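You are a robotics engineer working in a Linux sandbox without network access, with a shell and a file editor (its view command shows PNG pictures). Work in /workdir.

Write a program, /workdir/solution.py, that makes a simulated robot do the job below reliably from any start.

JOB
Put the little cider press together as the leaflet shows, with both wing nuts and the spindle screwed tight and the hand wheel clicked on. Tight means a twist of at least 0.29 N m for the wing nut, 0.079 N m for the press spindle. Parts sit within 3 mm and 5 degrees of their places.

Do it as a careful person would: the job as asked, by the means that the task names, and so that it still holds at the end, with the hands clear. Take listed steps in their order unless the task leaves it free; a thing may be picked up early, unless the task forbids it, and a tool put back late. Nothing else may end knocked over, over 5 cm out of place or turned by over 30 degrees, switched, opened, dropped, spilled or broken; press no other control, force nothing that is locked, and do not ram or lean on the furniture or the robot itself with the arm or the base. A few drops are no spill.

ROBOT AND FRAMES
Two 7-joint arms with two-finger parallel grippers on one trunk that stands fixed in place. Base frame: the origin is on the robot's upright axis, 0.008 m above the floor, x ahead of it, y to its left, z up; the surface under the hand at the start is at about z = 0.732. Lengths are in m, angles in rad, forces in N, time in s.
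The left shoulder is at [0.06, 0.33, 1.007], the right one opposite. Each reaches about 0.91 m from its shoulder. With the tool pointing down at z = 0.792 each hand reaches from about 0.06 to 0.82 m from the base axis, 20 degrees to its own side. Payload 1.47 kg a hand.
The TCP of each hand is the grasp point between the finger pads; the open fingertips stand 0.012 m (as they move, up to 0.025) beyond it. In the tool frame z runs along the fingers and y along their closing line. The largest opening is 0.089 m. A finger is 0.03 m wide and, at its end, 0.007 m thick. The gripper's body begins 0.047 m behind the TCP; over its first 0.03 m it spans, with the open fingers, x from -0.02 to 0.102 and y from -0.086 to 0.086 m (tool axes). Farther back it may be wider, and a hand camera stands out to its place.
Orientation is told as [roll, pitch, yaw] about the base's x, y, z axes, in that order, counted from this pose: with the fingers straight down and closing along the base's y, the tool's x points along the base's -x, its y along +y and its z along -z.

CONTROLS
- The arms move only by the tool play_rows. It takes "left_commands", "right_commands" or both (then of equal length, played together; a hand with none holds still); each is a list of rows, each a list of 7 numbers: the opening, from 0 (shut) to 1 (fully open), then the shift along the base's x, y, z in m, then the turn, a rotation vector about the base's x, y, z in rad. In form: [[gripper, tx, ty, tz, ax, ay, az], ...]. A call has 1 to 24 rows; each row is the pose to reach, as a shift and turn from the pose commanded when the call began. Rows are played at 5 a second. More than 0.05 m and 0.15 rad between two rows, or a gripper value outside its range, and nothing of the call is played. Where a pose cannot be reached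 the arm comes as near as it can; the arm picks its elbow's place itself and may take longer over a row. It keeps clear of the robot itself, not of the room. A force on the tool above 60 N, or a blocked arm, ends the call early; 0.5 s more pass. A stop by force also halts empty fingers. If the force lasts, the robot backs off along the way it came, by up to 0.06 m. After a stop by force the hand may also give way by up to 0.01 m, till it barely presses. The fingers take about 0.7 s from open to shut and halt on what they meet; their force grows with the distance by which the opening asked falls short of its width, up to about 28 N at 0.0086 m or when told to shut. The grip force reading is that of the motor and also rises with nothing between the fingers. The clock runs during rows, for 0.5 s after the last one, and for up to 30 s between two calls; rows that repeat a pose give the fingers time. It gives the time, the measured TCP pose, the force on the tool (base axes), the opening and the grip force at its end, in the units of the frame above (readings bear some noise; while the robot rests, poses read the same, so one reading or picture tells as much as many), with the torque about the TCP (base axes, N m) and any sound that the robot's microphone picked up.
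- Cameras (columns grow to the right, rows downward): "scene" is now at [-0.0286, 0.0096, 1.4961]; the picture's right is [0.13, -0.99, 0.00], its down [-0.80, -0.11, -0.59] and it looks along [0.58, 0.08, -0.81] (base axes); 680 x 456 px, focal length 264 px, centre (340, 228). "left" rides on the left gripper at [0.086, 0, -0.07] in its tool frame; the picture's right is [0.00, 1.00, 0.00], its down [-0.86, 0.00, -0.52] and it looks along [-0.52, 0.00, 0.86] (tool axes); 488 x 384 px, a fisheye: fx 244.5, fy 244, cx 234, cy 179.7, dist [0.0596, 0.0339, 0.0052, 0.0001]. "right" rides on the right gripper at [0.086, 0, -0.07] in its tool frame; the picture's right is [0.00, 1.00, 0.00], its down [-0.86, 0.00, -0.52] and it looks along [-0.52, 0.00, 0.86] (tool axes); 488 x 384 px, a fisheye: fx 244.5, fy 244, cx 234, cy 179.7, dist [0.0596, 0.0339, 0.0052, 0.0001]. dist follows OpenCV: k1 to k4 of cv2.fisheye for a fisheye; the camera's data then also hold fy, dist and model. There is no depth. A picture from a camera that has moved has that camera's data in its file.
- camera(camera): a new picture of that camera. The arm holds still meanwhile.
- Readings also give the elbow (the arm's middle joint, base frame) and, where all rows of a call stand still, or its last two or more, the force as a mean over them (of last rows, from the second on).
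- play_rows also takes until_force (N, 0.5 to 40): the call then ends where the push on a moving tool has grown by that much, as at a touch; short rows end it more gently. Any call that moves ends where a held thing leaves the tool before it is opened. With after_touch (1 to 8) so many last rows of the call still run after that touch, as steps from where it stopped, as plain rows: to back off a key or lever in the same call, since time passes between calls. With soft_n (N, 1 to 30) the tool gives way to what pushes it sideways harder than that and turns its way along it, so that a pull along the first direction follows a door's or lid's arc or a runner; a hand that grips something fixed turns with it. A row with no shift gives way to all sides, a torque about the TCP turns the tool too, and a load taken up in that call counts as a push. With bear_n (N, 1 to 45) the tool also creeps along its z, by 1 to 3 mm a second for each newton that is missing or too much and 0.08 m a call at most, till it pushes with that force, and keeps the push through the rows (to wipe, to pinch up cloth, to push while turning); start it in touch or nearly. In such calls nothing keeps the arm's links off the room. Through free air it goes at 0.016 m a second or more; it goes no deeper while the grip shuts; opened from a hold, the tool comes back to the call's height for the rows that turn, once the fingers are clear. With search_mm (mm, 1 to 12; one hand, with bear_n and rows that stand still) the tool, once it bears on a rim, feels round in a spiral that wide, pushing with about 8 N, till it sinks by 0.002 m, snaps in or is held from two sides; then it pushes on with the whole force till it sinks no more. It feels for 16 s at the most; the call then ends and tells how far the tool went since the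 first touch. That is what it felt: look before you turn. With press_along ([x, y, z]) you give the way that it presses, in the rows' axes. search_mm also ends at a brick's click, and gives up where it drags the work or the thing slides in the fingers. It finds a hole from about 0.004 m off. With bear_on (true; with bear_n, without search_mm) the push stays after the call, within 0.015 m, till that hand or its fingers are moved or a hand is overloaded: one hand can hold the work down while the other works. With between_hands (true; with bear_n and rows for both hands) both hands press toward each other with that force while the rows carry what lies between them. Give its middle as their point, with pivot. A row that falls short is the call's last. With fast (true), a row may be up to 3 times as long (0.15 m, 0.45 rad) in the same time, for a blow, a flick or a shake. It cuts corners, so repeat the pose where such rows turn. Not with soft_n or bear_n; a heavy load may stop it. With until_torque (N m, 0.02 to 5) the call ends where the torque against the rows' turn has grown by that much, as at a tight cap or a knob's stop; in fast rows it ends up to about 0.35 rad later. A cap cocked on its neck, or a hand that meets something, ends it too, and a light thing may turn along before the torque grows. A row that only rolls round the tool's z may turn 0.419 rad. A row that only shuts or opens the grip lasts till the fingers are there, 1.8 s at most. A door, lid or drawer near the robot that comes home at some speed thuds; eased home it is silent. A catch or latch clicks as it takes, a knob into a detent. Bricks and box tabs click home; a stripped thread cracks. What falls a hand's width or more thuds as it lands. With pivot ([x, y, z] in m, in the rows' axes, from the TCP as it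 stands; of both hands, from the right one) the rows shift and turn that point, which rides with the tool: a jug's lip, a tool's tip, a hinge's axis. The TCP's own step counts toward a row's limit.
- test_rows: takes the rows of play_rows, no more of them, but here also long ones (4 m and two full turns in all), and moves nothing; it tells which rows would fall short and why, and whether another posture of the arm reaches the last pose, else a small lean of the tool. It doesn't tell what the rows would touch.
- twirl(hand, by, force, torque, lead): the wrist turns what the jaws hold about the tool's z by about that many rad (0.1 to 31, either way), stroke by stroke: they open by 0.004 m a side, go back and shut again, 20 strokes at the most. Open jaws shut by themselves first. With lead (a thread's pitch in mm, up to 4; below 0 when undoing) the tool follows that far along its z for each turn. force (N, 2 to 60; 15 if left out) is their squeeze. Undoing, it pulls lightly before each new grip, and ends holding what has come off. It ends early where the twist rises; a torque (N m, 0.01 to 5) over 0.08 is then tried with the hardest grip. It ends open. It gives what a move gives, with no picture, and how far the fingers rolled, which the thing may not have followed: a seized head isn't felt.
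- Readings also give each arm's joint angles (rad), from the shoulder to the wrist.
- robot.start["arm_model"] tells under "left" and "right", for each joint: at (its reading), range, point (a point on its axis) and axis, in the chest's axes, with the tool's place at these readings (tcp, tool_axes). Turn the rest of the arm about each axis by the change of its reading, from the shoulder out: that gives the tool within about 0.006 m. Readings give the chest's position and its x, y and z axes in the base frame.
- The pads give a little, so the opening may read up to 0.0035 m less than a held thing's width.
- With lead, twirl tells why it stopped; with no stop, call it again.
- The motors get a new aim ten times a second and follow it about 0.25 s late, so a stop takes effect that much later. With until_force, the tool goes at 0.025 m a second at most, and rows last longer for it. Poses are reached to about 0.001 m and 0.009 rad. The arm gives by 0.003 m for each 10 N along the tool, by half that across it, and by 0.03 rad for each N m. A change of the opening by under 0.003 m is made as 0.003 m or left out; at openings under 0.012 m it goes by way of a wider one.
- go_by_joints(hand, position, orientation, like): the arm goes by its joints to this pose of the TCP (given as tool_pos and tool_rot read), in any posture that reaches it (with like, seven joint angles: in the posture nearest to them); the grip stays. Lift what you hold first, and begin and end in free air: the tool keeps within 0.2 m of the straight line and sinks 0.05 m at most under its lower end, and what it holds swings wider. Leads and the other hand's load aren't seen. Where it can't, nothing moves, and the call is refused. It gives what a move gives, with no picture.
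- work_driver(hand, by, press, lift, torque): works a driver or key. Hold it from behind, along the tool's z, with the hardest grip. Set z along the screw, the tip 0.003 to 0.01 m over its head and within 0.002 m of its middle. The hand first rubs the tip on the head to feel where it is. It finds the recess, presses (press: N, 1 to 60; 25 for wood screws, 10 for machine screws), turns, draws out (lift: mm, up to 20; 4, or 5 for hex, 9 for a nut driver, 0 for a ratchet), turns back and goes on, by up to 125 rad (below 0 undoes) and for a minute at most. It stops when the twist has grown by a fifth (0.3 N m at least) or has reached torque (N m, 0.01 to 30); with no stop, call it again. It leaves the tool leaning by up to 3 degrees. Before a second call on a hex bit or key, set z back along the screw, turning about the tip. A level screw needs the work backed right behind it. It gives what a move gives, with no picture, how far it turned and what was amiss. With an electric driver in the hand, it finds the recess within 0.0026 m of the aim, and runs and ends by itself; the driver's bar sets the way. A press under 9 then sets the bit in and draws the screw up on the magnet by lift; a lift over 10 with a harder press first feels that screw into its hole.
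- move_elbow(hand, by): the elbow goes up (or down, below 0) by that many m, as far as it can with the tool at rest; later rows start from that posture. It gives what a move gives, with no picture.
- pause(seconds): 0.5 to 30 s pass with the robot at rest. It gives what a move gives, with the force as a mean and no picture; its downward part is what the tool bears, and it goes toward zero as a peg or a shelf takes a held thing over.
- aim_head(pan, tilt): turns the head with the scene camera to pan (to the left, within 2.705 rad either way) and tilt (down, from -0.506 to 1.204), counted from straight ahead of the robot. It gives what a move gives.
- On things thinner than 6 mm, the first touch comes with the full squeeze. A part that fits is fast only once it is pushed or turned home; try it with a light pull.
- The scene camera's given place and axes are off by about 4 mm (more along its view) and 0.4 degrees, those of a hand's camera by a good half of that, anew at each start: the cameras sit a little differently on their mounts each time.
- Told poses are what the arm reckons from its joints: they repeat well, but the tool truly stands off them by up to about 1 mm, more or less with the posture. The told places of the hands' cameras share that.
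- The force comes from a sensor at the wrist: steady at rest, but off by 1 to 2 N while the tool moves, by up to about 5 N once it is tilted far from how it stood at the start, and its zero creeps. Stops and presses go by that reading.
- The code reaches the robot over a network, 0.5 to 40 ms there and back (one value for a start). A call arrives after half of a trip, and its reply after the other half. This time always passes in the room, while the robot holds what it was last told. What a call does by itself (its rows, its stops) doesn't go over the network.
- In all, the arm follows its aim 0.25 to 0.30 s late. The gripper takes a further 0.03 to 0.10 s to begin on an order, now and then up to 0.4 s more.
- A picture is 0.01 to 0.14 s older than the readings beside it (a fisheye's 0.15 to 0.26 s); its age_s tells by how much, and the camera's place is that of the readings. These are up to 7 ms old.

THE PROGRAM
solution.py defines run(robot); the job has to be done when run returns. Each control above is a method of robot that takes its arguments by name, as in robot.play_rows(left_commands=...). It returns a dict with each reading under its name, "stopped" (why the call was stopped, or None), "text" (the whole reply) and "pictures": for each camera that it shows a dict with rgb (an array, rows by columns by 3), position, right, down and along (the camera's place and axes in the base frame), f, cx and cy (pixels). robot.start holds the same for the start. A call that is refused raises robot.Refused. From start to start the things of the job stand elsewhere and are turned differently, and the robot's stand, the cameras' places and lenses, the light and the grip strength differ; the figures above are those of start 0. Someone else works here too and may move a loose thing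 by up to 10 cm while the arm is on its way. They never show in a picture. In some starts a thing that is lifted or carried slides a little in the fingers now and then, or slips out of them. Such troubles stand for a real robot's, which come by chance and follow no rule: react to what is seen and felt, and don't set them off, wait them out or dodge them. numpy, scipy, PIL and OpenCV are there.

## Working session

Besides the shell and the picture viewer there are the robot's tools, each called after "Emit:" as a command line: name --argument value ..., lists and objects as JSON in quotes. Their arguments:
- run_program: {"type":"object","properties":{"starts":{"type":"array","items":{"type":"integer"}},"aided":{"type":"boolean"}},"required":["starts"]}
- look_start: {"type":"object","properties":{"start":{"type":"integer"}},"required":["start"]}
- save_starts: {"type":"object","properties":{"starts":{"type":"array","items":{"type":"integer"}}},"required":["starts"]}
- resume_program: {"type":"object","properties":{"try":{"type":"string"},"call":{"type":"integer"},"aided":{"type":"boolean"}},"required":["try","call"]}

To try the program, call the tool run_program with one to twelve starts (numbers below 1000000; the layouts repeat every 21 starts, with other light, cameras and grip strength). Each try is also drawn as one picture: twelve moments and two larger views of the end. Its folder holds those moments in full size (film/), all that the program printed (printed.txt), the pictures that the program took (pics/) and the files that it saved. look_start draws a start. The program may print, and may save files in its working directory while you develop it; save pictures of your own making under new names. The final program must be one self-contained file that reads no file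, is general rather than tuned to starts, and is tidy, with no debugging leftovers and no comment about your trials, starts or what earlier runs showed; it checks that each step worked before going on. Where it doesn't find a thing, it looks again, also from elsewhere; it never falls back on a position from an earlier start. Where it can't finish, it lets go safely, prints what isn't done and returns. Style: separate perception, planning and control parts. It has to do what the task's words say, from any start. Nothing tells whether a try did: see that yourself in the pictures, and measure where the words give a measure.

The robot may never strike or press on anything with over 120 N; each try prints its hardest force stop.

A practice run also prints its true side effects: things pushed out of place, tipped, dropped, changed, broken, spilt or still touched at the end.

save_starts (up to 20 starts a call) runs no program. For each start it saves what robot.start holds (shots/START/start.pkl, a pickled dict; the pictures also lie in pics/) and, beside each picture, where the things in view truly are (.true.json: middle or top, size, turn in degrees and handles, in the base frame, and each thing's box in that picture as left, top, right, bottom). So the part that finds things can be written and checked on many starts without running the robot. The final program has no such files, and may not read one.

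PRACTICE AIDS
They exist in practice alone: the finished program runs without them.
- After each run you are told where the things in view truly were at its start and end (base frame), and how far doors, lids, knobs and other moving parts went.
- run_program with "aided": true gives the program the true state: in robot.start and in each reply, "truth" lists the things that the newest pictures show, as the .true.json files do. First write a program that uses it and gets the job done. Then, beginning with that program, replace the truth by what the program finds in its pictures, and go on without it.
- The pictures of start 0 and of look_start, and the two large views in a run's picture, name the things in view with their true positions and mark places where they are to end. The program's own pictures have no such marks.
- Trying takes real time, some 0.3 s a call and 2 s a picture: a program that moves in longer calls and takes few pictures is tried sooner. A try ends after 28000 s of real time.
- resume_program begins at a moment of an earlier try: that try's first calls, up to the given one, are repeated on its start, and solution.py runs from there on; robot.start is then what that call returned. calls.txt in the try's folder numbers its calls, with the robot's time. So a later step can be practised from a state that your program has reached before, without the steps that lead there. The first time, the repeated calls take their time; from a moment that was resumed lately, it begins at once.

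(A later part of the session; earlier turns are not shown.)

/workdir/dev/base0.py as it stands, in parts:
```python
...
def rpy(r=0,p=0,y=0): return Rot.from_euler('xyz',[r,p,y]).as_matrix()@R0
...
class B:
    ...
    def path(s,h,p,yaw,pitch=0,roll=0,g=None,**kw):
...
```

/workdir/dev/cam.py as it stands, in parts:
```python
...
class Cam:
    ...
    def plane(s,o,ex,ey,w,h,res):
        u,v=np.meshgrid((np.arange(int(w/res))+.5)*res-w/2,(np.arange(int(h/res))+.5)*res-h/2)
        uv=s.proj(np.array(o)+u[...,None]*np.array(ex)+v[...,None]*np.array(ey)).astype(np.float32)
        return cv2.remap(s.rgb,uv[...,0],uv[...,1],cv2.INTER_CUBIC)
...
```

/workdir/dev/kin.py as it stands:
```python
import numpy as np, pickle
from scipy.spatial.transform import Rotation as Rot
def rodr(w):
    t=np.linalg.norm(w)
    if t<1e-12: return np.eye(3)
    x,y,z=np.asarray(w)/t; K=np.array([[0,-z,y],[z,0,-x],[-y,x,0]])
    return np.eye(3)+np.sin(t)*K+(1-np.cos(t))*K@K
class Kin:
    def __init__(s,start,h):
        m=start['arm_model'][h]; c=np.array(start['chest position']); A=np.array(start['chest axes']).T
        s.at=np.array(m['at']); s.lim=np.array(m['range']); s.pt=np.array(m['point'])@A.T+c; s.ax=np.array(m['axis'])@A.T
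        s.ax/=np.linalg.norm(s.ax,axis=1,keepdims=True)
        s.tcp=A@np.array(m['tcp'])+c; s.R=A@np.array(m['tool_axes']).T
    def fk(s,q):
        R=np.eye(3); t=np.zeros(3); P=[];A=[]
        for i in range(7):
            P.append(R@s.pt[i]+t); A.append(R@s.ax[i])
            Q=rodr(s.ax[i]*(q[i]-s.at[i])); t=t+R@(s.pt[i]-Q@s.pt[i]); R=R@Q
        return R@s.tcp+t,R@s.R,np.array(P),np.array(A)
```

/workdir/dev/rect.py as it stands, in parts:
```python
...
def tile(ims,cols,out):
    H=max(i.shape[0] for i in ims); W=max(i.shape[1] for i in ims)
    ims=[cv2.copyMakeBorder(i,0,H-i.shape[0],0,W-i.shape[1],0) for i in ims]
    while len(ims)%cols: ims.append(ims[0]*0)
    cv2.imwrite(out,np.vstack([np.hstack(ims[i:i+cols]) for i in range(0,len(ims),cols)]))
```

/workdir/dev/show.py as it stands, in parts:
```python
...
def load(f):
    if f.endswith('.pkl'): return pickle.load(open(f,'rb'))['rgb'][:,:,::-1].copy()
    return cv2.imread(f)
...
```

Emit:
run_program --starts '[0,1,2,3,4,5,6,7,8,9,10,11]' --aided true

```text
start 0: the program ran to its end; ended at 58 s after 44 calls; force stops 0; side effects: none; picture: runs/007_start0/film.png
truly, at the start (base frame, m): press pan middle [0.57, 0.1, 0.838], turned -85.0 degrees; oak stave middle [0.651, 0.557, 0.792], turned -95.0 degrees; oak stave middle [0.707, 0.552, 0.792], turned -95.0 degrees; oak stave middle [0.647, 0.515, 0.792], turned -95.0 degrees; oak stave middle [0.703, 0.51, 0.792], turned -95.0 degrees; oak stave middle [0.644, 0.473, 0.792], turned -95.0 degrees; oak stave middle [0.699, 0.468, 0.792], turned -95.0 degrees; oak stave middle [0.64, 0.432, 0.792], turned -95.0 degrees; oak stave middle [0.696, 0.426, 0.792], turned -95.0 degrees; oak stave middle [0.636, 0.39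, 0.792], turned -95.0 degrees; oak stave middle [0.692, 0.385, 0.792], turned -95.0 degrees; oak stave middle [0.632, 0.348, 0.792], turned -95.0 degrees; oak stave middle [0.688, 0.343, 0.792], turned -95.0 degrees; drain plate middle [0.441, 0.566, 0.742], turned 25.0 degrees; basket hoop middle [0.328, 0.343, 0.742], turned 34.0 degrees; press ram middle [0.634, -0.101, 0.791], turned -87.0 degrees
truly, at the end (base frame, m): press pan middle [0.57, 0.1, 0.838], turned -85.0 degrees; oak stave middle [0.651, 0.557, 0.792], turned -95.0 degrees; oak stave middle [0.707, 0.552, 0.792], turned -95.0 degrees; oak stave middle [0.647, 0.515, 0.792], turned -95.0 degrees; oak stave middle [0.703, 0.51, 0.792], turned -95.0 degrees; oak stave middle [0.644, 0.473, 0.792], turned -95.0 degrees; oak stave middle [0.699, 0.468, 0.792], turned -95.0 degrees; oak stave middle [0.64, 0.432, 0.792], turned -95.0 degrees; oak stave middle [0.696, 0.426, 0.792], turned -95.0 degrees; oak stave middle [0.636, 0.39, 0.792], turned -95.0 degrees; oak stave middle [0.692, 0.385, 0.792], turned -95.0 degrees; oak stave middle [0.632, 0.348, 0.792], turned -95.0 degrees; oak stave middle [0.688, 0.343, 0.792], turned -95.0 degrees; drain plate middle [0.441, 0.566, 0.742], turned 25.0 degrees; basket hoop middle [0.328, 0.343, 0.742], turned 34.0 degrees; press ram middle [0.634, -0.101, 0.791], turned -87.0 degrees

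start 1: the program ran to its end; ended at 60 s after 44 calls; force stops 0; side effects: none; picture: runs/007_start1/film.png
truly, at the start (base frame, m): press pan middle [0.608, 0.008, 0.842], turned -87.0 degrees; oak stave middle [0.661, 0.412, 0.796], turned -82.0 degrees; oak stave middle [0.716, 0.42, 0.796], turned -82.0 degrees; oak stave middle [0.667, 0.371, 0.796], turned -82.0 degrees; oak stave middle [0.722, 0.379, 0.796], turned -82.0 degrees; oak stave middle [0.673, 0.329, 0.796], turned -82.0 degrees; oak stave middle [0.728, 0.337, 0.796], turned -82.0 degrees; oak stave middle [0.679, 0.288, 0.796], turned -82.0 degrees; oak stave middle [0.734, 0.296, 0.796], turned -82.0 degrees; oak stave middle [0.685, 0.246, 0.796], turned -82.0 degrees; oak stave middle [0.74, 0.254, 0.796], turned -82.0 degrees; oak stave middle [0.69, 0.205, 0.796], turned -82.0 degrees; oak stave middle [0.746, 0.212, 0.796], turned -82.0 degrees; drain plate middle [0.493, 0.432, 0.746], turned 124.0 degrees; basket hoop middle [0.541, 0.261, 0.746], turned -85.0 degrees; press ram middle [0.635, -0.191, 0.795], turned -93.0 degrees
truly, at the end (base frame, m): press pan middle [0.608, 0.008, 0.842], turned -87.0 degrees; oak stave middle [0.661, 0.412, 0.796], turned -82.0 degrees; oak stave middle [0.716, 0.42, 0.796], turned -82.0 degrees; oak stave middle [0.667, 0.371, 0.796], turned -82.0 degrees; oak stave middle [0.722, 0.379, 0.796], turned -82.0 degrees; oak stave middle [0.673, 0.329, 0.796], turned -82.0 degrees; oak stave middle [0.728, 0.337, 0.796], turned -82.0 degrees; oak stave middle [0.679, 0.288, 0.796], turned -82.0 degrees; oak stave middle [0.734, 0.296, 0.796], turned -82.0 degrees; oak stave middle [0.685, 0.246, 0.796], turned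 -82.0 degrees; oak stave middle [0.74, 0.254, 0.796], turned -82.0 degrees; oak stave middle [0.69, 0.205, 0.796], turned -82.0 degrees; oak stave middle [0.746, 0.212, 0.796], turned -82.0 degrees; drain plate middle [0.493, 0.432, 0.746], turned 124.0 degrees; basket hoop middle [0.541, 0.261, 0.746], turned -85.0 degrees; press ram middle [0.635, -0.191, 0.795], turned -93.0 degrees

start 2: the program ran to its end; ended at 56 s after 44 calls; force stops 0; side effects: none; picture: runs/007_start2/film.png
truly, at the start (base frame, m): press pan middle [0.628, 0.007, 0.848], turned -83.0 degrees; oak stave middle [0.672, 0.403, 0.802], turned -85.0 degrees; oak stave middle [0.727, 0.407, 0.802], turned -85.0 degrees; oak stave middle [0.675, 0.361, 0.802], turned -85.0 degrees; oak stave middle [0.731, 0.365, 0.802], turned -85.0 degrees; oak stave middle [0.679, 0.319, 0.802], turned -85.0 degrees; oak stave middle [0.734, 0.324, 0.802], turned -85.0 degrees; oak stave middle [0.682, 0.277, 0.802], turned -85.0 degrees; oak stave middle [0.738, 0.282, 0.802], turned -85.0 degrees; oak stave middle [0.685, 0.235, 0.802], turned -85.0 degrees; oak stave middle [0.741, 0.24, 0.802], turned -85.0 degrees; oak stave middle [0.689, 0.193, 0.802], turned -85.0 degrees; oak stave middle [0.745, 0.198, 0.802], turned -85.0 degrees; drain plate middle [0.456, 0.429, 0.752], turned 179.0 degrees; basket hoop middle [0.502, 0.236, 0.752], turned 83.0 degrees; press ram middle [0.674, -0.19, 0.801], turned -177.0 degrees
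truly, at the end (base frame, m): press pan middle [0.628, 0.007, 0.848], turned -83.0 degrees; oak stave middle [0.672, 0.403, 0.802], turned -85.0 degrees; oak stave middle [0.727, 0.407, 0.802], turned -85.0 degrees; oak stave middle [0.675, 0.361, 0.802], turned -85.0 degrees; oak stave middle [0.731, 0.365, 0.802], turned -85.0 degrees; oak stave middle [0.679, 0.319, 0.802], turned -85.0 degrees; oak stave middle [0.734, 0.324, 0.802], turned -85.0 degrees; oak stave middle [0.682, 0.277, 0.802], turned -85.0 degrees; oak stave middle [0.738, 0.282, 0.802], turned -85.0 degrees; oak stave middle [0.685, 0.235, 0.802], turned -85.0 degrees; oak stave middle [0.741, 0.24, 0.802], turned -85.0 degrees; oak stave middle [0.689, 0.193, 0.802], turned -85.0 degrees; oak stave middle [0.745, 0.198, 0.802], turned -85.0 degrees; drain plate middle [0.456, 0.429, 0.752], turned 179.0 degrees; basket hoop middle [0.502, 0.236, 0.752], turned 83.0 degrees; press ram middle [0.674, -0.19, 0.801], turned -177.0 degrees

start 3: the program ran to its end; ended at 60 s after 44 calls; force stops 0; side effects: none; picture: runs/007_start3/film.png
truly, at the start (base frame, m): press pan middle [0.631, -0.021, 0.851], turned -85.0 degrees; oak stave middle [0.661, 0.362, 0.805], turned -83.0 degrees; oak stave middle [0.716, 0.369, 0.805], turned -83.0 degrees; oak stave middle [0.666, 0.32, 0.805], turned -83.0 degrees; oak stave middle [0.721, 0.327, 0.805], turned -83.0 degrees; oak stave middle [0.671, 0.278, 0.805], turned -83.0 degrees; oak stave middle [0.727, 0.285, 0.805], turned -83.0 degrees; oak stave middle [0.676, 0.237, 0.805], turned -83.0 degrees; oak stave middle [0.732, 0.244, 0.805], turned -83.0 degrees; oak stave middle [0.682, 0.195, 0.805],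 turned -83.0 degrees; oak stave middle [0.737, 0.202, 0.805], turned -83.0 degrees; oak stave middle [0.687, 0.153, 0.805], turned -83.0 degrees; oak stave middle [0.743, 0.16, 0.805], turned -83.0 degrees; drain plate middle [0.502, 0.4, 0.755], turned 27.0 degrees; basket hoop middle [0.536, 0.203, 0.755], turned -90.0 degrees; press ram middle [0.728, -0.227, 0.804], turned -91.0 degrees
truly, at the end (base frame, m): press pan middle [0.631, -0.021, 0.851], turned -85.0 degrees; oak stave middle [0.661, 0.362, 0.805], turned -83.0 degrees; oak stave middle [0.716, 0.369, 0.805], turned -83.0 degrees; oak stave middle [0.666, 0.32, 0.805], turned -83.0 degrees; oak stave middle [0.721, 0.327, 0.805], turned -83.0 degrees; oak stave middle [0.671, 0.278, 0.805], turned -83.0 degrees; oak stave middle [0.727, 0.285, 0.805], turned -83.0 degrees; oak stave middle [0.676, 0.237, 0.805], turned -83.0 degrees; oak stave middle [0.732, 0.244, 0.805], turned -83.0 degrees; oak stave middle [0.682, 0.195, 0.805], turned -83.0 degrees; oak stave middle [0.737, 0.202, 0.805], turned -83.0 degrees; oak stave middle [0.687, 0.153, 0.805], turned -83.0 degrees; oak stave middle [0.743, 0.16, 0.805], turned -83.0 degrees; drain plate middle [0.502, 0.4, 0.755], turned 27.0 degrees; basket hoop middle [0.536, 0.203, 0.755], turned -90.0 degrees; press ram middle [0.728, -0.227, 0.804], turned -91.0 degrees

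start 4: the program ran to its end; ended at 59 s after 44 calls; force stops 0; side effects: none; picture: runs/007_start4/film.png
truly, at the start (base frame, m): press pan middle [0.639, 0.069, 0.849], turned -90.0 degrees; oak stave middle [0.63, 0.466, 0.803], turned -70.0 degrees; oak stave middle [0.683, 0.485, 0.803], turned -70.0 degrees; oak stave middle [0.645, 0.426, 0.803], turned -70.0 degrees; oak stave middle [0.697, 0.445, 0.803], turned -70.0 degrees; oak stave middle [0.659, 0.387, 0.803], turned -70.0 degrees; oak stave middle [0.711, 0.406, 0.803], turned -70.0 degrees; oak stave middle [0.673, 0.347, 0.803], turned -70.0 degrees; oak stave middle [0.726, 0.366, 0.803], turned -70.0 degrees; oak stave middle [0.687, 0.308, 0.803], turned -70.0 degrees; oak stave middle [0.74, 0.327, 0.803], turned -70.0 degrees; oak stave middle [0.701, 0.268, 0.803], turned -70.0 degrees; oak stave middle [0.754, 0.287, 0.803], turned -70.0 degrees; drain plate middle [0.403, 0.537, 0.753], turned -102.0 degrees; basket hoop middle [0.495, 0.36, 0.753], turned 105.0 degrees; press ram middle [0.622, -0.158, 0.802], turned -93.0 degrees
truly, at the end (base frame, m): press pan middle [0.639, 0.069, 0.849], turned -90.0 degrees; oak stave middle [0.63, 0.466, 0.803], turned -70.0 degrees; oak stave middle [0.683, 0.485, 0.803], turned -70.0 degrees; oak stave middle [0.645, 0.426, 0.803], turned -70.0 degrees; oak stave middle [0.697, 0.445, 0.803], turned -70.0 degrees; oak stave middle [0.659, 0.387, 0.803], turned -70.0 degrees; oak stave middle [0.711, 0.406, 0.803], turned -70.0 degrees; oak stave middle [0.673, 0.347, 0.803], turned -70.0 degrees; oak stave middle [0.726, 0.366, 0.803], turned -70.0 degrees; oak stave middle [0.687, 0.308, 0.803], turned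 -70.0 degrees; oak stave middle [0.74, 0.327, 0.803], turned -70.0 degrees; oak stave middle [0.701, 0.268, 0.803], turned -70.0 degrees; oak stave middle [0.754, 0.287, 0.803], turned -70.0 degrees; drain plate middle [0.403, 0.537, 0.753], turned -102.0 degrees; basket hoop middle [0.495, 0.36, 0.753], turned 105.0 degrees; press ram middle [0.622, -0.158, 0.802], turned -93.0 degrees

start 5: the program ran to its end; ended at 59 s after 44 calls; force stops 0; side effects: none; picture: runs/007_start5/film.png
truly, at the start (base frame, m): press pan middle [0.653, 0.019, 0.84], turned -82.0 degrees; oak stave middle [0.629, 0.418, 0.794], turned -67.0 degrees; oak stave middle [0.681, 0.44, 0.794], turned -67.0 degrees; oak stave middle [0.646, 0.379, 0.794], turned -67.0 degrees; oak stave middle [0.697, 0.401, 0.794], turned -67.0 degrees; oak stave middle [0.662, 0.34, 0.794], turned -67.0 degrees; oak stave middle [0.714, 0.362, 0.794], turned -67.0 degrees; oak stave middle [0.678, 0.302, 0.794], turned -67.0 degrees; oak stave middle [0.73, 0.323, 0.794], turned -67.0 degrees; oak stave middle [0.695, 0.263, 0.794], turned -67.0 degrees; oak stave middle [0.746, 0.285, 0.794], turned -67.0 degrees; oak stave middle [0.711, 0.224, 0.794], turned -67.0 degrees; oak stave middle [0.762, 0.246, 0.794], turned -67.0 degrees; drain plate middle [0.361, 0.418, 0.744], turned 26.0 degrees; basket hoop middle [0.393, 0.194, 0.744], turned 97.0 degrees; press ram middle [0.717, -0.175, 0.793], turned -80.0 degrees
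truly, at the end (base frame, m): press pan middle [0.653, 0.019, 0.84], turned -82.0 degrees; oak stave middle [0.629, 0.418, 0.794], turned -67.0 degrees; oak stave middle [0.681, 0.44, 0.794], turned -67.0 degrees; oak stave middle [0.646, 0.379, 0.794], turned -67.0 degrees; oak stave middle [0.697, 0.401, 0.794], turned -67.0 degrees; oak stave middle [0.662, 0.34, 0.794], turned -67.0 degrees; oak stave middle [0.714, 0.362, 0.794], turned -67.0 degrees; oak stave middle [0.678, 0.302, 0.794], turned -67.0 degrees; oak stave middle [0.73, 0.323, 0.794], turned -67.0 degrees; oak stave middle [0.695, 0.263, 0.794], turned -67.0 degrees; oak stave middle [0.746, 0.285, 0.794], turned -67.0 degrees; oak stave middle [0.711, 0.224, 0.794], turned -67.0 degrees; oak stave middle [0.762, 0.246, 0.794], turned -67.0 degrees; drain plate middle [0.361, 0.418, 0.744], turned 26.0 degrees; basket hoop middle [0.393, 0.194, 0.744], turned 97.0 degrees; press ram middle [0.717, -0.175, 0.793], turned -80.0 degrees

start 6: the program ran to its end; ended at 59 s after 44 calls; force stops 0; side effects: none; picture: runs/007_start6/film.png
truly, at the start (base frame, m): press pan middle [0.577, 0.092, 0.841], turned -93.0 degrees; oak stave middle [0.732, 0.463, 0.795], turned -97.0 degrees; oak stave middle [0.787, 0.456, 0.795], turned -97.0 degrees; oak stave middle [0.727, 0.422, 0.795], turned -97.0 degrees; oak stave middle [0.782, 0.415, 0.795], turned -97.0 degrees; oak stave middle [0.721, 0.38, 0.795], turned -97.0 degrees; oak stave middle [0.777, 0.373, 0.795], turned -97.0 degrees; oak stave middle [0.716, 0.338, 0.795], turned -97.0 degrees; oak stave middle [0.771, 0.331, 0.795], turned -97.0 degrees; oak stave middle [0.711, 0.297, 0.795], turned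 -97.0 degrees; oak stave middle [0.766, 0.29, 0.795], turned -97.0 degrees; oak stave middle [0.705, 0.255, 0.795], turned -97.0 degrees; oak stave middle [0.761, 0.248, 0.795], turned -97.0 degrees; drain plate middle [0.625, 0.574, 0.745], turned -79.0 degrees; basket hoop middle [0.497, 0.341, 0.745], turned -111.0 degrees; press ram middle [0.596, -0.128, 0.794], turned -87.0 degrees
truly, at the end (base frame, m): press pan middle [0.577, 0.092, 0.841], turned -93.0 degrees; oak stave middle [0.732, 0.463, 0.795], turned -97.0 degrees; oak stave middle [0.787, 0.456, 0.795], turned -97.0 degrees; oak stave middle [0.727, 0.422, 0.795], turned -97.0 degrees; oak stave middle [0.782, 0.415, 0.795], turned -97.0 degrees; oak stave middle [0.721, 0.38, 0.795], turned -97.0 degrees; oak stave middle [0.777, 0.373, 0.795], turned -97.0 degrees; oak stave middle [0.716, 0.338, 0.795], turned -97.0 degrees; oak stave middle [0.771, 0.331, 0.795], turned -97.0 degrees; oak stave middle [0.711, 0.297, 0.795], turned -97.0 degrees; oak stave middle [0.766, 0.29, 0.795], turned -97.0 degrees; oak stave middle [0.705, 0.255, 0.795], turned -97.0 degrees; oak stave middle [0.761, 0.248, 0.795], turned -97.0 degrees; drain plate middle [0.625, 0.574, 0.745], turned -79.0 degrees; basket hoop middle [0.497, 0.341, 0.745], turned -111.0 degrees; press ram middle [0.596, -0.128, 0.794], turned -87.0 degrees

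start 7: the program ran to its end; ended at 58 s after 44 calls; force stops 0; side effects: none; picture: runs/007_start7/film.png
truly, at the start (base frame, m): press pan middle [0.601, 0.14, 0.848], turned -87.0 degrees; oak stave middle [0.68, 0.531, 0.802], turned -96.0 degrees; oak stave middle [0.735, 0.525, 0.802], turned -96.0 degrees; oak stave middle [0.675, 0.489, 0.802], turned -96.0 degrees; oak stave middle [0.731, 0.483, 0.802], turned -96.0 degrees; oak stave middle [0.67, 0.448, 0.802], turned -96.0 degrees; oak stave middle [0.726, 0.442, 0.802], turned -96.0 degrees; oak stave middle [0.666, 0.406, 0.802], turned -96.0 degrees; oak stave middle [0.721, 0.4, 0.802], turned -96.0 degrees; oak stave middle [0.661, 0.364, 0.802], turned -96.0 degrees; oak stave middle [0.717, 0.358, 0.802], turned -96.0 degrees; oak stave middle [0.656, 0.323, 0.802], turned -96.0 degrees; oak stave middle [0.712, 0.316, 0.802], turned -96.0 degrees; drain plate middle [0.522, 0.624, 0.752], turned -9.0 degrees; basket hoop middle [0.497, 0.401, 0.752], turned -55.0 degrees; press ram middle [0.634, -0.059, 0.801], turned -92.0 degrees
truly, at the end (base frame, m): press pan middle [0.601, 0.14, 0.848], turned -87.0 degrees; oak stave middle [0.68, 0.531, 0.802], turned -96.0 degrees; oak stave middle [0.735, 0.525, 0.802], turned -96.0 degrees; oak stave middle [0.675, 0.489, 0.802], turned -96.0 degrees; oak stave middle [0.731, 0.483, 0.802], turned -96.0 degrees; oak stave middle [0.67, 0.448, 0.802], turned -96.0 degrees; oak stave middle [0.726, 0.442, 0.802], turned -96.0 degrees; oak stave middle [0.666, 0.406, 0.802], turned -96.0 degrees; oak stave middle [0.721, 0.4, 0.802], turned -96.0 degrees; oak stave middle [0.661, 0.364, 0.802], turned -96.0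 degrees; oak stave middle [0.717, 0.358, 0.802], turned -96.0 degrees; oak stave middle [0.656, 0.323, 0.802], turned -96.0 degrees; oak stave middle [0.712, 0.316, 0.802], turned -96.0 degrees; drain plate middle [0.522, 0.624, 0.752], turned -9.0 degrees; basket hoop middle [0.497, 0.401, 0.752], turned -55.0 degrees; press ram middle [0.634, -0.059, 0.801], turned -92.0 degrees

start 8: the program ran to its end; ended at 60 s after 44 calls; force stops 0; side effects: none; picture: runs/007_start8/film.png
truly, at the start (base frame, m): press pan middle [0.509, -0.037, 0.851], turned 86.0 degrees; oak stave middle [0.706, 0.342, 0.805], turned -97.0 degrees; oak stave middle [0.761, 0.336, 0.805], turned -97.0 degrees; oak stave middle [0.701, 0.3, 0.805], turned -97.0 degrees; oak stave middle [0.756, 0.294, 0.805], turned -97.0 degrees; oak stave middle [0.696, 0.259, 0.805], turned -97.0 degrees; oak stave middle [0.752, 0.252, 0.805], turned -97.0 degrees; oak stave middle [0.691, 0.217, 0.805], turned -97.0 degrees; oak stave middle [0.747, 0.211, 0.805], turned -97.0 degrees; oak stave middle [0.686, 0.175, 0.805], turned -97.0 degrees; oak stave middle [0.742, 0.169, 0.805], turned -97.0 degrees; oak stave middle [0.682, 0.133, 0.805], turned -97.0 degrees; oak stave middle [0.737, 0.127, 0.805], turned -97.0 degrees; drain plate middle [0.435, 0.396, 0.755], turned -81.0 degrees; basket hoop middle [0.527, 0.204, 0.755], turned -92.0 degrees; press ram middle [0.609, -0.243, 0.804], turned -93.0 degrees
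truly, at the end (base frame, m): press pan middle [0.509, -0.037, 0.851], turned 86.0 degrees; oak stave middle [0.706, 0.342, 0.805], turned -97.0 degrees; oak stave middle [0.761, 0.336, 0.805], turned -97.0 degrees; oak stave middle [0.701, 0.3, 0.805], turned -97.0 degrees; oak stave middle [0.756, 0.294, 0.805], turned -97.0 degrees; oak stave middle [0.696, 0.259, 0.805], turned -97.0 degrees; oak stave middle [0.752, 0.252, 0.805], turned -97.0 degrees; oak stave middle [0.691, 0.217, 0.805], turned -97.0 degrees; oak stave middle [0.747, 0.211, 0.805], turned -97.0 degrees; oak stave middle [0.686, 0.175, 0.805], turned -97.0 degrees; oak stave middle [0.742, 0.169, 0.805], turned -97.0 degrees; oak stave middle [0.682, 0.133, 0.805], turned -97.0 degrees; oak stave middle [0.737, 0.127, 0.805], turned -97.0 degrees; drain plate middle [0.435, 0.396, 0.755], turned -81.0 degrees; basket hoop middle [0.527, 0.204, 0.755], turned -92.0 degrees; press ram middle [0.609, -0.243, 0.804], turned -93.0 degrees

start 9: the program ran to its end; ended at 59 s after 44 calls; force stops 0; side effects: none; picture: runs/007_start9/film.png
truly, at the start (base frame, m): press pan middle [0.607, 0.048, 0.838], turned -85.0 degrees; oak stave middle [0.674, 0.478, 0.792], turned -91.0 degrees; oak stave middle [0.73, 0.478, 0.792], turned -91.0 degrees; oak stave middle [0.673, 0.436, 0.792], turned -91.0 degrees; oak stave middle [0.729, 0.436, 0.792], turned -91.0 degrees; oak stave middle [0.673, 0.394, 0.792], turned -91.0 degrees; oak stave middle [0.729, 0.394, 0.792], turned -91.0 degrees; oak stave middle [0.672, 0.352, 0.792], turned -91.0 degrees; oak stave middle [0.728, 0.352, 0.792], turned -91.0 degrees; oak stave middle [0.671, 0.31, 0.792], turned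 -91.0 degrees; oak stave middle [0.727, 0.31, 0.792], turned -91.0 degrees; oak stave middle [0.671, 0.268, 0.792], turned -91.0 degrees; oak stave middle [0.727, 0.268, 0.792], turned -91.0 degrees; drain plate middle [0.362, 0.476, 0.742], turned -66.0 degrees; basket hoop middle [0.469, 0.292, 0.742], turned -179.0 degrees; press ram middle [0.644, -0.147, 0.791], turned -83.0 degrees
truly, at the end (base frame, m): press pan middle [0.607, 0.048, 0.838], turned -85.0 degrees; oak stave middle [0.674, 0.478, 0.792], turned -91.0 degrees; oak stave middle [0.73, 0.478, 0.792], turned -91.0 degrees; oak stave middle [0.673, 0.436, 0.792], turned -91.0 degrees; oak stave middle [0.729, 0.436, 0.792], turned -91.0 degrees; oak stave middle [0.673, 0.394, 0.792], turned -91.0 degrees; oak stave middle [0.729, 0.394, 0.792], turned -91.0 degrees; oak stave middle [0.672, 0.352, 0.792], turned -91.0 degrees; oak stave middle [0.728, 0.352, 0.792], turned -91.0 degrees; oak stave middle [0.671, 0.31, 0.792], turned -91.0 degrees; oak stave middle [0.727, 0.31, 0.792], turned -91.0 degrees; oak stave middle [0.671, 0.268, 0.792], turned -91.0 degrees; oak stave middle [0.727, 0.268, 0.792], turned -91.0 degrees; drain plate middle [0.362, 0.476, 0.742], turned -66.0 degrees; basket hoop middle [0.469, 0.292, 0.742], turned -179.0 degrees; press ram middle [0.644, -0.147, 0.791], turned -83.0 degrees

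start 10: the program ran to its end; ended at 60 s after 44 calls; force stops 0; side effects: none; picture: runs/007_start10/film.png
truly, at the start (base frame, m): press pan middle [0.585, 0.089, 0.842], turned -93.0 degrees; oak stave middle [0.673, 0.478, 0.796], turned -93.0 degrees; oak stave middle [0.729, 0.475, 0.796], turned -93.0 degrees; oak stave middle [0.671, 0.436, 0.796], turned -93.0 degrees; oak stave middle [0.727, 0.433, 0.796], turned -93.0 degrees; oak stave middle [0.669, 0.394, 0.796], turned -93.0 degrees; oak stave middle [0.725, 0.391, 0.796], turned -93.0 degrees; oak stave middle [0.667, 0.352, 0.796], turned -93.0 degrees; oak stave middle [0.723, 0.349, 0.796], turned -93.0 degrees; oak stave middle [0.665, 0.31, 0.796], turned -93.0 degrees; oak stave middle [0.721, 0.307, 0.796], turned -93.0 degrees; oak stave middle [0.663, 0.268, 0.796], turned -93.0 degrees; oak stave middle [0.719, 0.265, 0.796], turned -93.0 degrees; drain plate middle [0.544, 0.519, 0.746], turned 159.0 degrees; basket hoop middle [0.532, 0.324, 0.746], turned -90.0 degrees; press ram middle [0.378, -0.192, 0.795], turned 63.0 degrees
truly, at the end (base frame, m): press pan middle [0.585, 0.089, 0.842], turned -93.0 degrees; oak stave middle [0.673, 0.478, 0.796], turned -93.0 degrees; oak stave middle [0.729, 0.475, 0.796], turned -93.0 degrees; oak stave middle [0.671, 0.436, 0.796], turned -93.0 degrees; oak stave middle [0.727, 0.433, 0.796], turned -93.0 degrees; oak stave middle [0.669, 0.394, 0.796], turned -93.0 degrees; oak stave middle [0.725, 0.391, 0.796], turned -93.0 degrees; oak stave middle [0.667, 0.352, 0.796], turned -93.0 degrees; oak stave middle [0.723, 0.349, 0.796], turned -93.0 degrees; oak stave middle [0.665, 0.31, 0.796],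 turned -93.0 degrees; oak stave middle [0.721, 0.307, 0.796], turned -93.0 degrees; oak stave middle [0.663, 0.268, 0.796], turned -93.0 degrees; oak stave middle [0.719, 0.265, 0.796], turned -93.0 degrees; drain plate middle [0.544, 0.519, 0.746], turned 159.0 degrees; basket hoop middle [0.532, 0.324, 0.746], turned -90.0 degrees; press ram middle [0.378, -0.192, 0.795], turned 63.0 degrees

start 11: the program ran to its end; ended at 59 s after 44 calls; force stops 0; side effects: none; picture: runs/007_start11/film.png
truly, at the start (base frame, m): press pan middle [0.672, 0.052, 0.856], turned -91.0 degrees; oak stave middle [0.64, 0.467, 0.81], turned -74.0 degrees; oak stave middle [0.694, 0.482, 0.81], turned -74.0 degrees; oak stave middle [0.651, 0.426, 0.81], turned -74.0 degrees; oak stave middle [0.705, 0.442, 0.81], turned -74.0 degrees; oak stave middle [0.663, 0.386, 0.81], turned -74.0 degrees; oak stave middle [0.717, 0.401, 0.81], turned -74.0 degrees; oak stave middle [0.675, 0.346, 0.81], turned -74.0 degrees; oak stave middle [0.728, 0.361, 0.81], turned -74.0 degrees; oak stave middle [0.686, 0.305, 0.81], turned -74.0 degrees; oak stave middle [0.74, 0.321, 0.81], turned -74.0 degrees; oak stave middle [0.698, 0.265, 0.81], turned -74.0 degrees; oak stave middle [0.751, 0.28, 0.81], turned -74.0 degrees; drain plate middle [0.478, 0.49, 0.76], turned -110.0 degrees; basket hoop middle [0.492, 0.288, 0.76], turned -8.0 degrees; press ram middle [0.677, -0.172, 0.809], turned -84.0 degrees
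truly, at the end (base frame, m): press pan middle [0.672, 0.052, 0.856], turned -91.0 degrees; oak stave middle [0.64, 0.467, 0.81], turned -74.0 degrees; oak stave middle [0.694, 0.482, 0.81], turned -74.0 degrees; oak stave middle [0.651, 0.426, 0.81], turned -74.0 degrees; oak stave middle [0.705, 0.442, 0.81], turned -74.0 degrees; oak stave middle [0.663, 0.386, 0.81], turned -74.0 degrees; oak stave middle [0.717, 0.401, 0.81], turned -74.0 degrees; oak stave middle [0.675, 0.346, 0.81], turned -74.0 degrees; oak stave middle [0.728, 0.361, 0.81], turned -74.0 degrees; oak stave middle [0.686, 0.305, 0.81], turned -74.0 degrees; oak stave middle [0.74, 0.321, 0.81], turned -74.0 degrees; oak stave middle [0.698, 0.265, 0.81], turned -74.0 degrees; oak stave middle [0.751, 0.28, 0.81], turned -74.0 degrees; drain plate middle [0.478, 0.49, 0.76], turned -110.0 degrees; basket hoop middle [0.492, 0.288, 0.76], turned -8.0 degrees; press ram middle [0.677, -0.172, 0.809], turned -84.0 degrees
```

```bash
cd /workdir; cat runs/007_start*/printed.txt | cut -c1-200 | sort | uniq -c | head; cp solution.py dev/survey_prog.py
python3 -c "
import sys,glob,os; sys.path.insert(0,'dev')
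from kin import *
from base0 import rpy
np.set_printoptions(precision=2,suppress=True,linewidth=170)
for s in (0,5):
  st=pickle.load(open(f'shots/{s}/start.pkl','rb'))
  for n in ['r0','r1','r2','r3','r4','r5','l0','l1','l2','l3','l4','l5']:
    d=pickle.load(open(f'runs/007_start{s}/{n}.pkl','rb')); r=d['read']
    h='left' if n[0]=='l' else 'right'
    k=Kin(st,h); q=np.array(r[h+'_joint angles']); p,R,P,A=k.fk(q)
    Rt=rpy(*r[h+'_tool_rot'])
    w=P[5]-P[0]; w/=np.linalg.norm(w); side=np.cross([0,0,1],w); side/=np.linalg.norm(side); e=P[3]-P[0]
    sw=np.arctan2(e@side,e@np.cross(w,side))
    print(n,q,'sw %.2f'%sw,(p-r[h+'_tool_pos'])*1000,(Rt.T@(d['position']-np.array(r[h+'_tool_pos'])))*1000, d['age_s'])
"
python3 -c "
import sys; sys.path.insert(0,'dev')
from rect import *
ims=[]
for s in range(12):
    c=Cam(f'runs/007_start{s}/r1.pkl'); z=c.d['truth'][0]['foot_top_z'][0]
    im=c.plane([.64,-.26,z+.01],[0,-1,0],[-1,0,0],.44,.40,.0011)[:,:,::-1]; im=(255*(im/255.)**.7).astype(np.uint8).copy(); cv2.putText(im,str(s),(5,20),0,.7,(0,255,255),2); ims.append(im)
tile(ims,4,'tmp/a.png')
"
```

```text
r0 [-0.26 -0.69  0.16  2.68  0.28  0.62 -0.3 ] sw 0.14 [-0.01 -0.05  0.13] [ 85.92   0.93 -70.24] 0.227
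r1 [-0.33  0.14  0.35  1.95 -0.1   0.52  0.07] sw -0.05 [ 0.1  -0.1   0.03] [ 86.38   0.55 -70.35] 0.202
r2 [-0.07  0.17  0.48  1.92 -0.24  0.55  0.26] sw -0.08 [ 0.2  -0.2  -0.37] [ 86.17   0.83 -70.35] 0.23
r3 [ 0.1  -0.56  0.54  2.54  0.2   0.57  0.2 ] sw 0.34 [0.13 0.31 0.16] [ 86.27   1.19 -70.02] 0.215
r4 [ 0.05  0.11  0.67  1.88 -0.13  0.89  0.18] sw -0.08 [-0.13 -0.06 -0.42] [ 86.27   0.93 -70.27] 0.209
r5 [-0.06  0.32  0.78  1.59 -0.13  1.31 -1.41] sw -0.26 [ 0.41 -0.73 -0.26] [ 86.19   0.68 -70.47] 0.23
l0 [-0.35 -0.51 -0.13  2.55  0.3   0.63 -0.68] sw 0.08 [-0.04  0.57  0.2 ] [ 86.36  -0.88 -71.1 ] 0.239
l1 [-0.23  0.07  0.18  2.02  0.04  0.51 -0.09] sw 0.01 [-0.11  0.24 -0.05] [ 86.67  -1.29 -71.04] 0.225
l2 [-0.1  -0.68  0.33  2.66  0.17  0.61  0.1 ] sw -0.27 [-0.26  0.07 -1.21] [ 86.27  -1.02 -70.99] 0.24
l3 [ 0.   -0.07  0.42  2.1   0.07  0.71 -0.12] sw -0.03 [ 0.13  0.1  -0.07] [ 86.38  -0.73 -70.86] 0.221
l4 [ 0.06  0.07  0.44  1.81 -0.03  1.27 -1.95] sw 0.04 [-0.   -0.22  0.01] [ 86.5   -0.89 -70.66] 0.22
l5 [ 0.07 -0.01  0.32  1.9   0.    1.25  1.93] sw -0.00 [ 0.27 -0.03  0.25] [ 86.34  -0.66 -71.14] 0.223
r0 [ 0.11 -0.7  -0.19  2.69 -0.15  0.6   0.03] sw -0.17 [-0.38  0.25 -0.09] [ 87.57   0.78 -69.64] 0.207
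r1 [ 0.2   0.14 -0.21  1.94  0.05  0.53 -0.03] sw 0.03 [-0.58  0.19 -0.42] [ 87.3    1.08 -69.57] 0.206
r2 [ 0.41  0.15 -0.03  1.92 -0.08  0.53  0.14] sw 0.00 [ 0.39 -0.13  0.52] [ 87.6    0.92 -69.48] 0.219
r3 [ 0.54 -0.47  0.12  2.53 -0.22  0.58  0.51] sw 0.07 [-0.09 -0.2   0.31] [ 87.7    0.99 -69.9 ] 0.208
r4 [ 0.62  0.08  0.07  1.89 -0.05  0.87  0.13] sw -0.01 [-0.4  -0.09 -0.56] [ 87.61   0.82 -69.42] 0.221
r5 [ 0.46  0.25  0.17  1.58  0.06  1.31 -1.54] sw -0.05 [-0.16 -0.18 -0.07] [ 87.37   0.88 -69.25] 0.221
l0 [ 0.34 -0.71 -0.77  2.54 -0.43  0.67 -0.14] sw 0.60 [0.31 0.56 0.08] [ 86.25  -0.89 -70.76] 0.162
l1 [ 0.81  0.11 -0.89  2.02  0.24  0.52 -0.22] sw -0.10 [0.08 0.39 0.12] [ 86.64  -1.11 -70.8 ] 0.167
l2 [ 0.66 -0.68 -0.38  2.63 -0.62  0.72  0.69] sw 0.32 [0.12 0.2  0.11] [ 86.45  -1.02 -71.1 ] 0.179
l3 [ 1.1  -0.08 -0.65  2.1  -0.03  0.7  -0.05] sw 0.06 [-0.41 -0.71  0.49] [ 86.27  -1.16 -71.07] 0.175
l4 [ 1.13  0.08 -0.68  1.81  0.05  1.27 -2.02] sw -0.06 [-0.32 -0.41  0.16] [ 86.29  -0.87 -71.  ] 0.183
l5 [ 1.01 -0.01 -0.62  1.9  -0.01  1.25  1.93] sw 0.01 [ 0.3  -0.17  0.2 ] [ 86.17  -1.17 -70.97] 0.189
```

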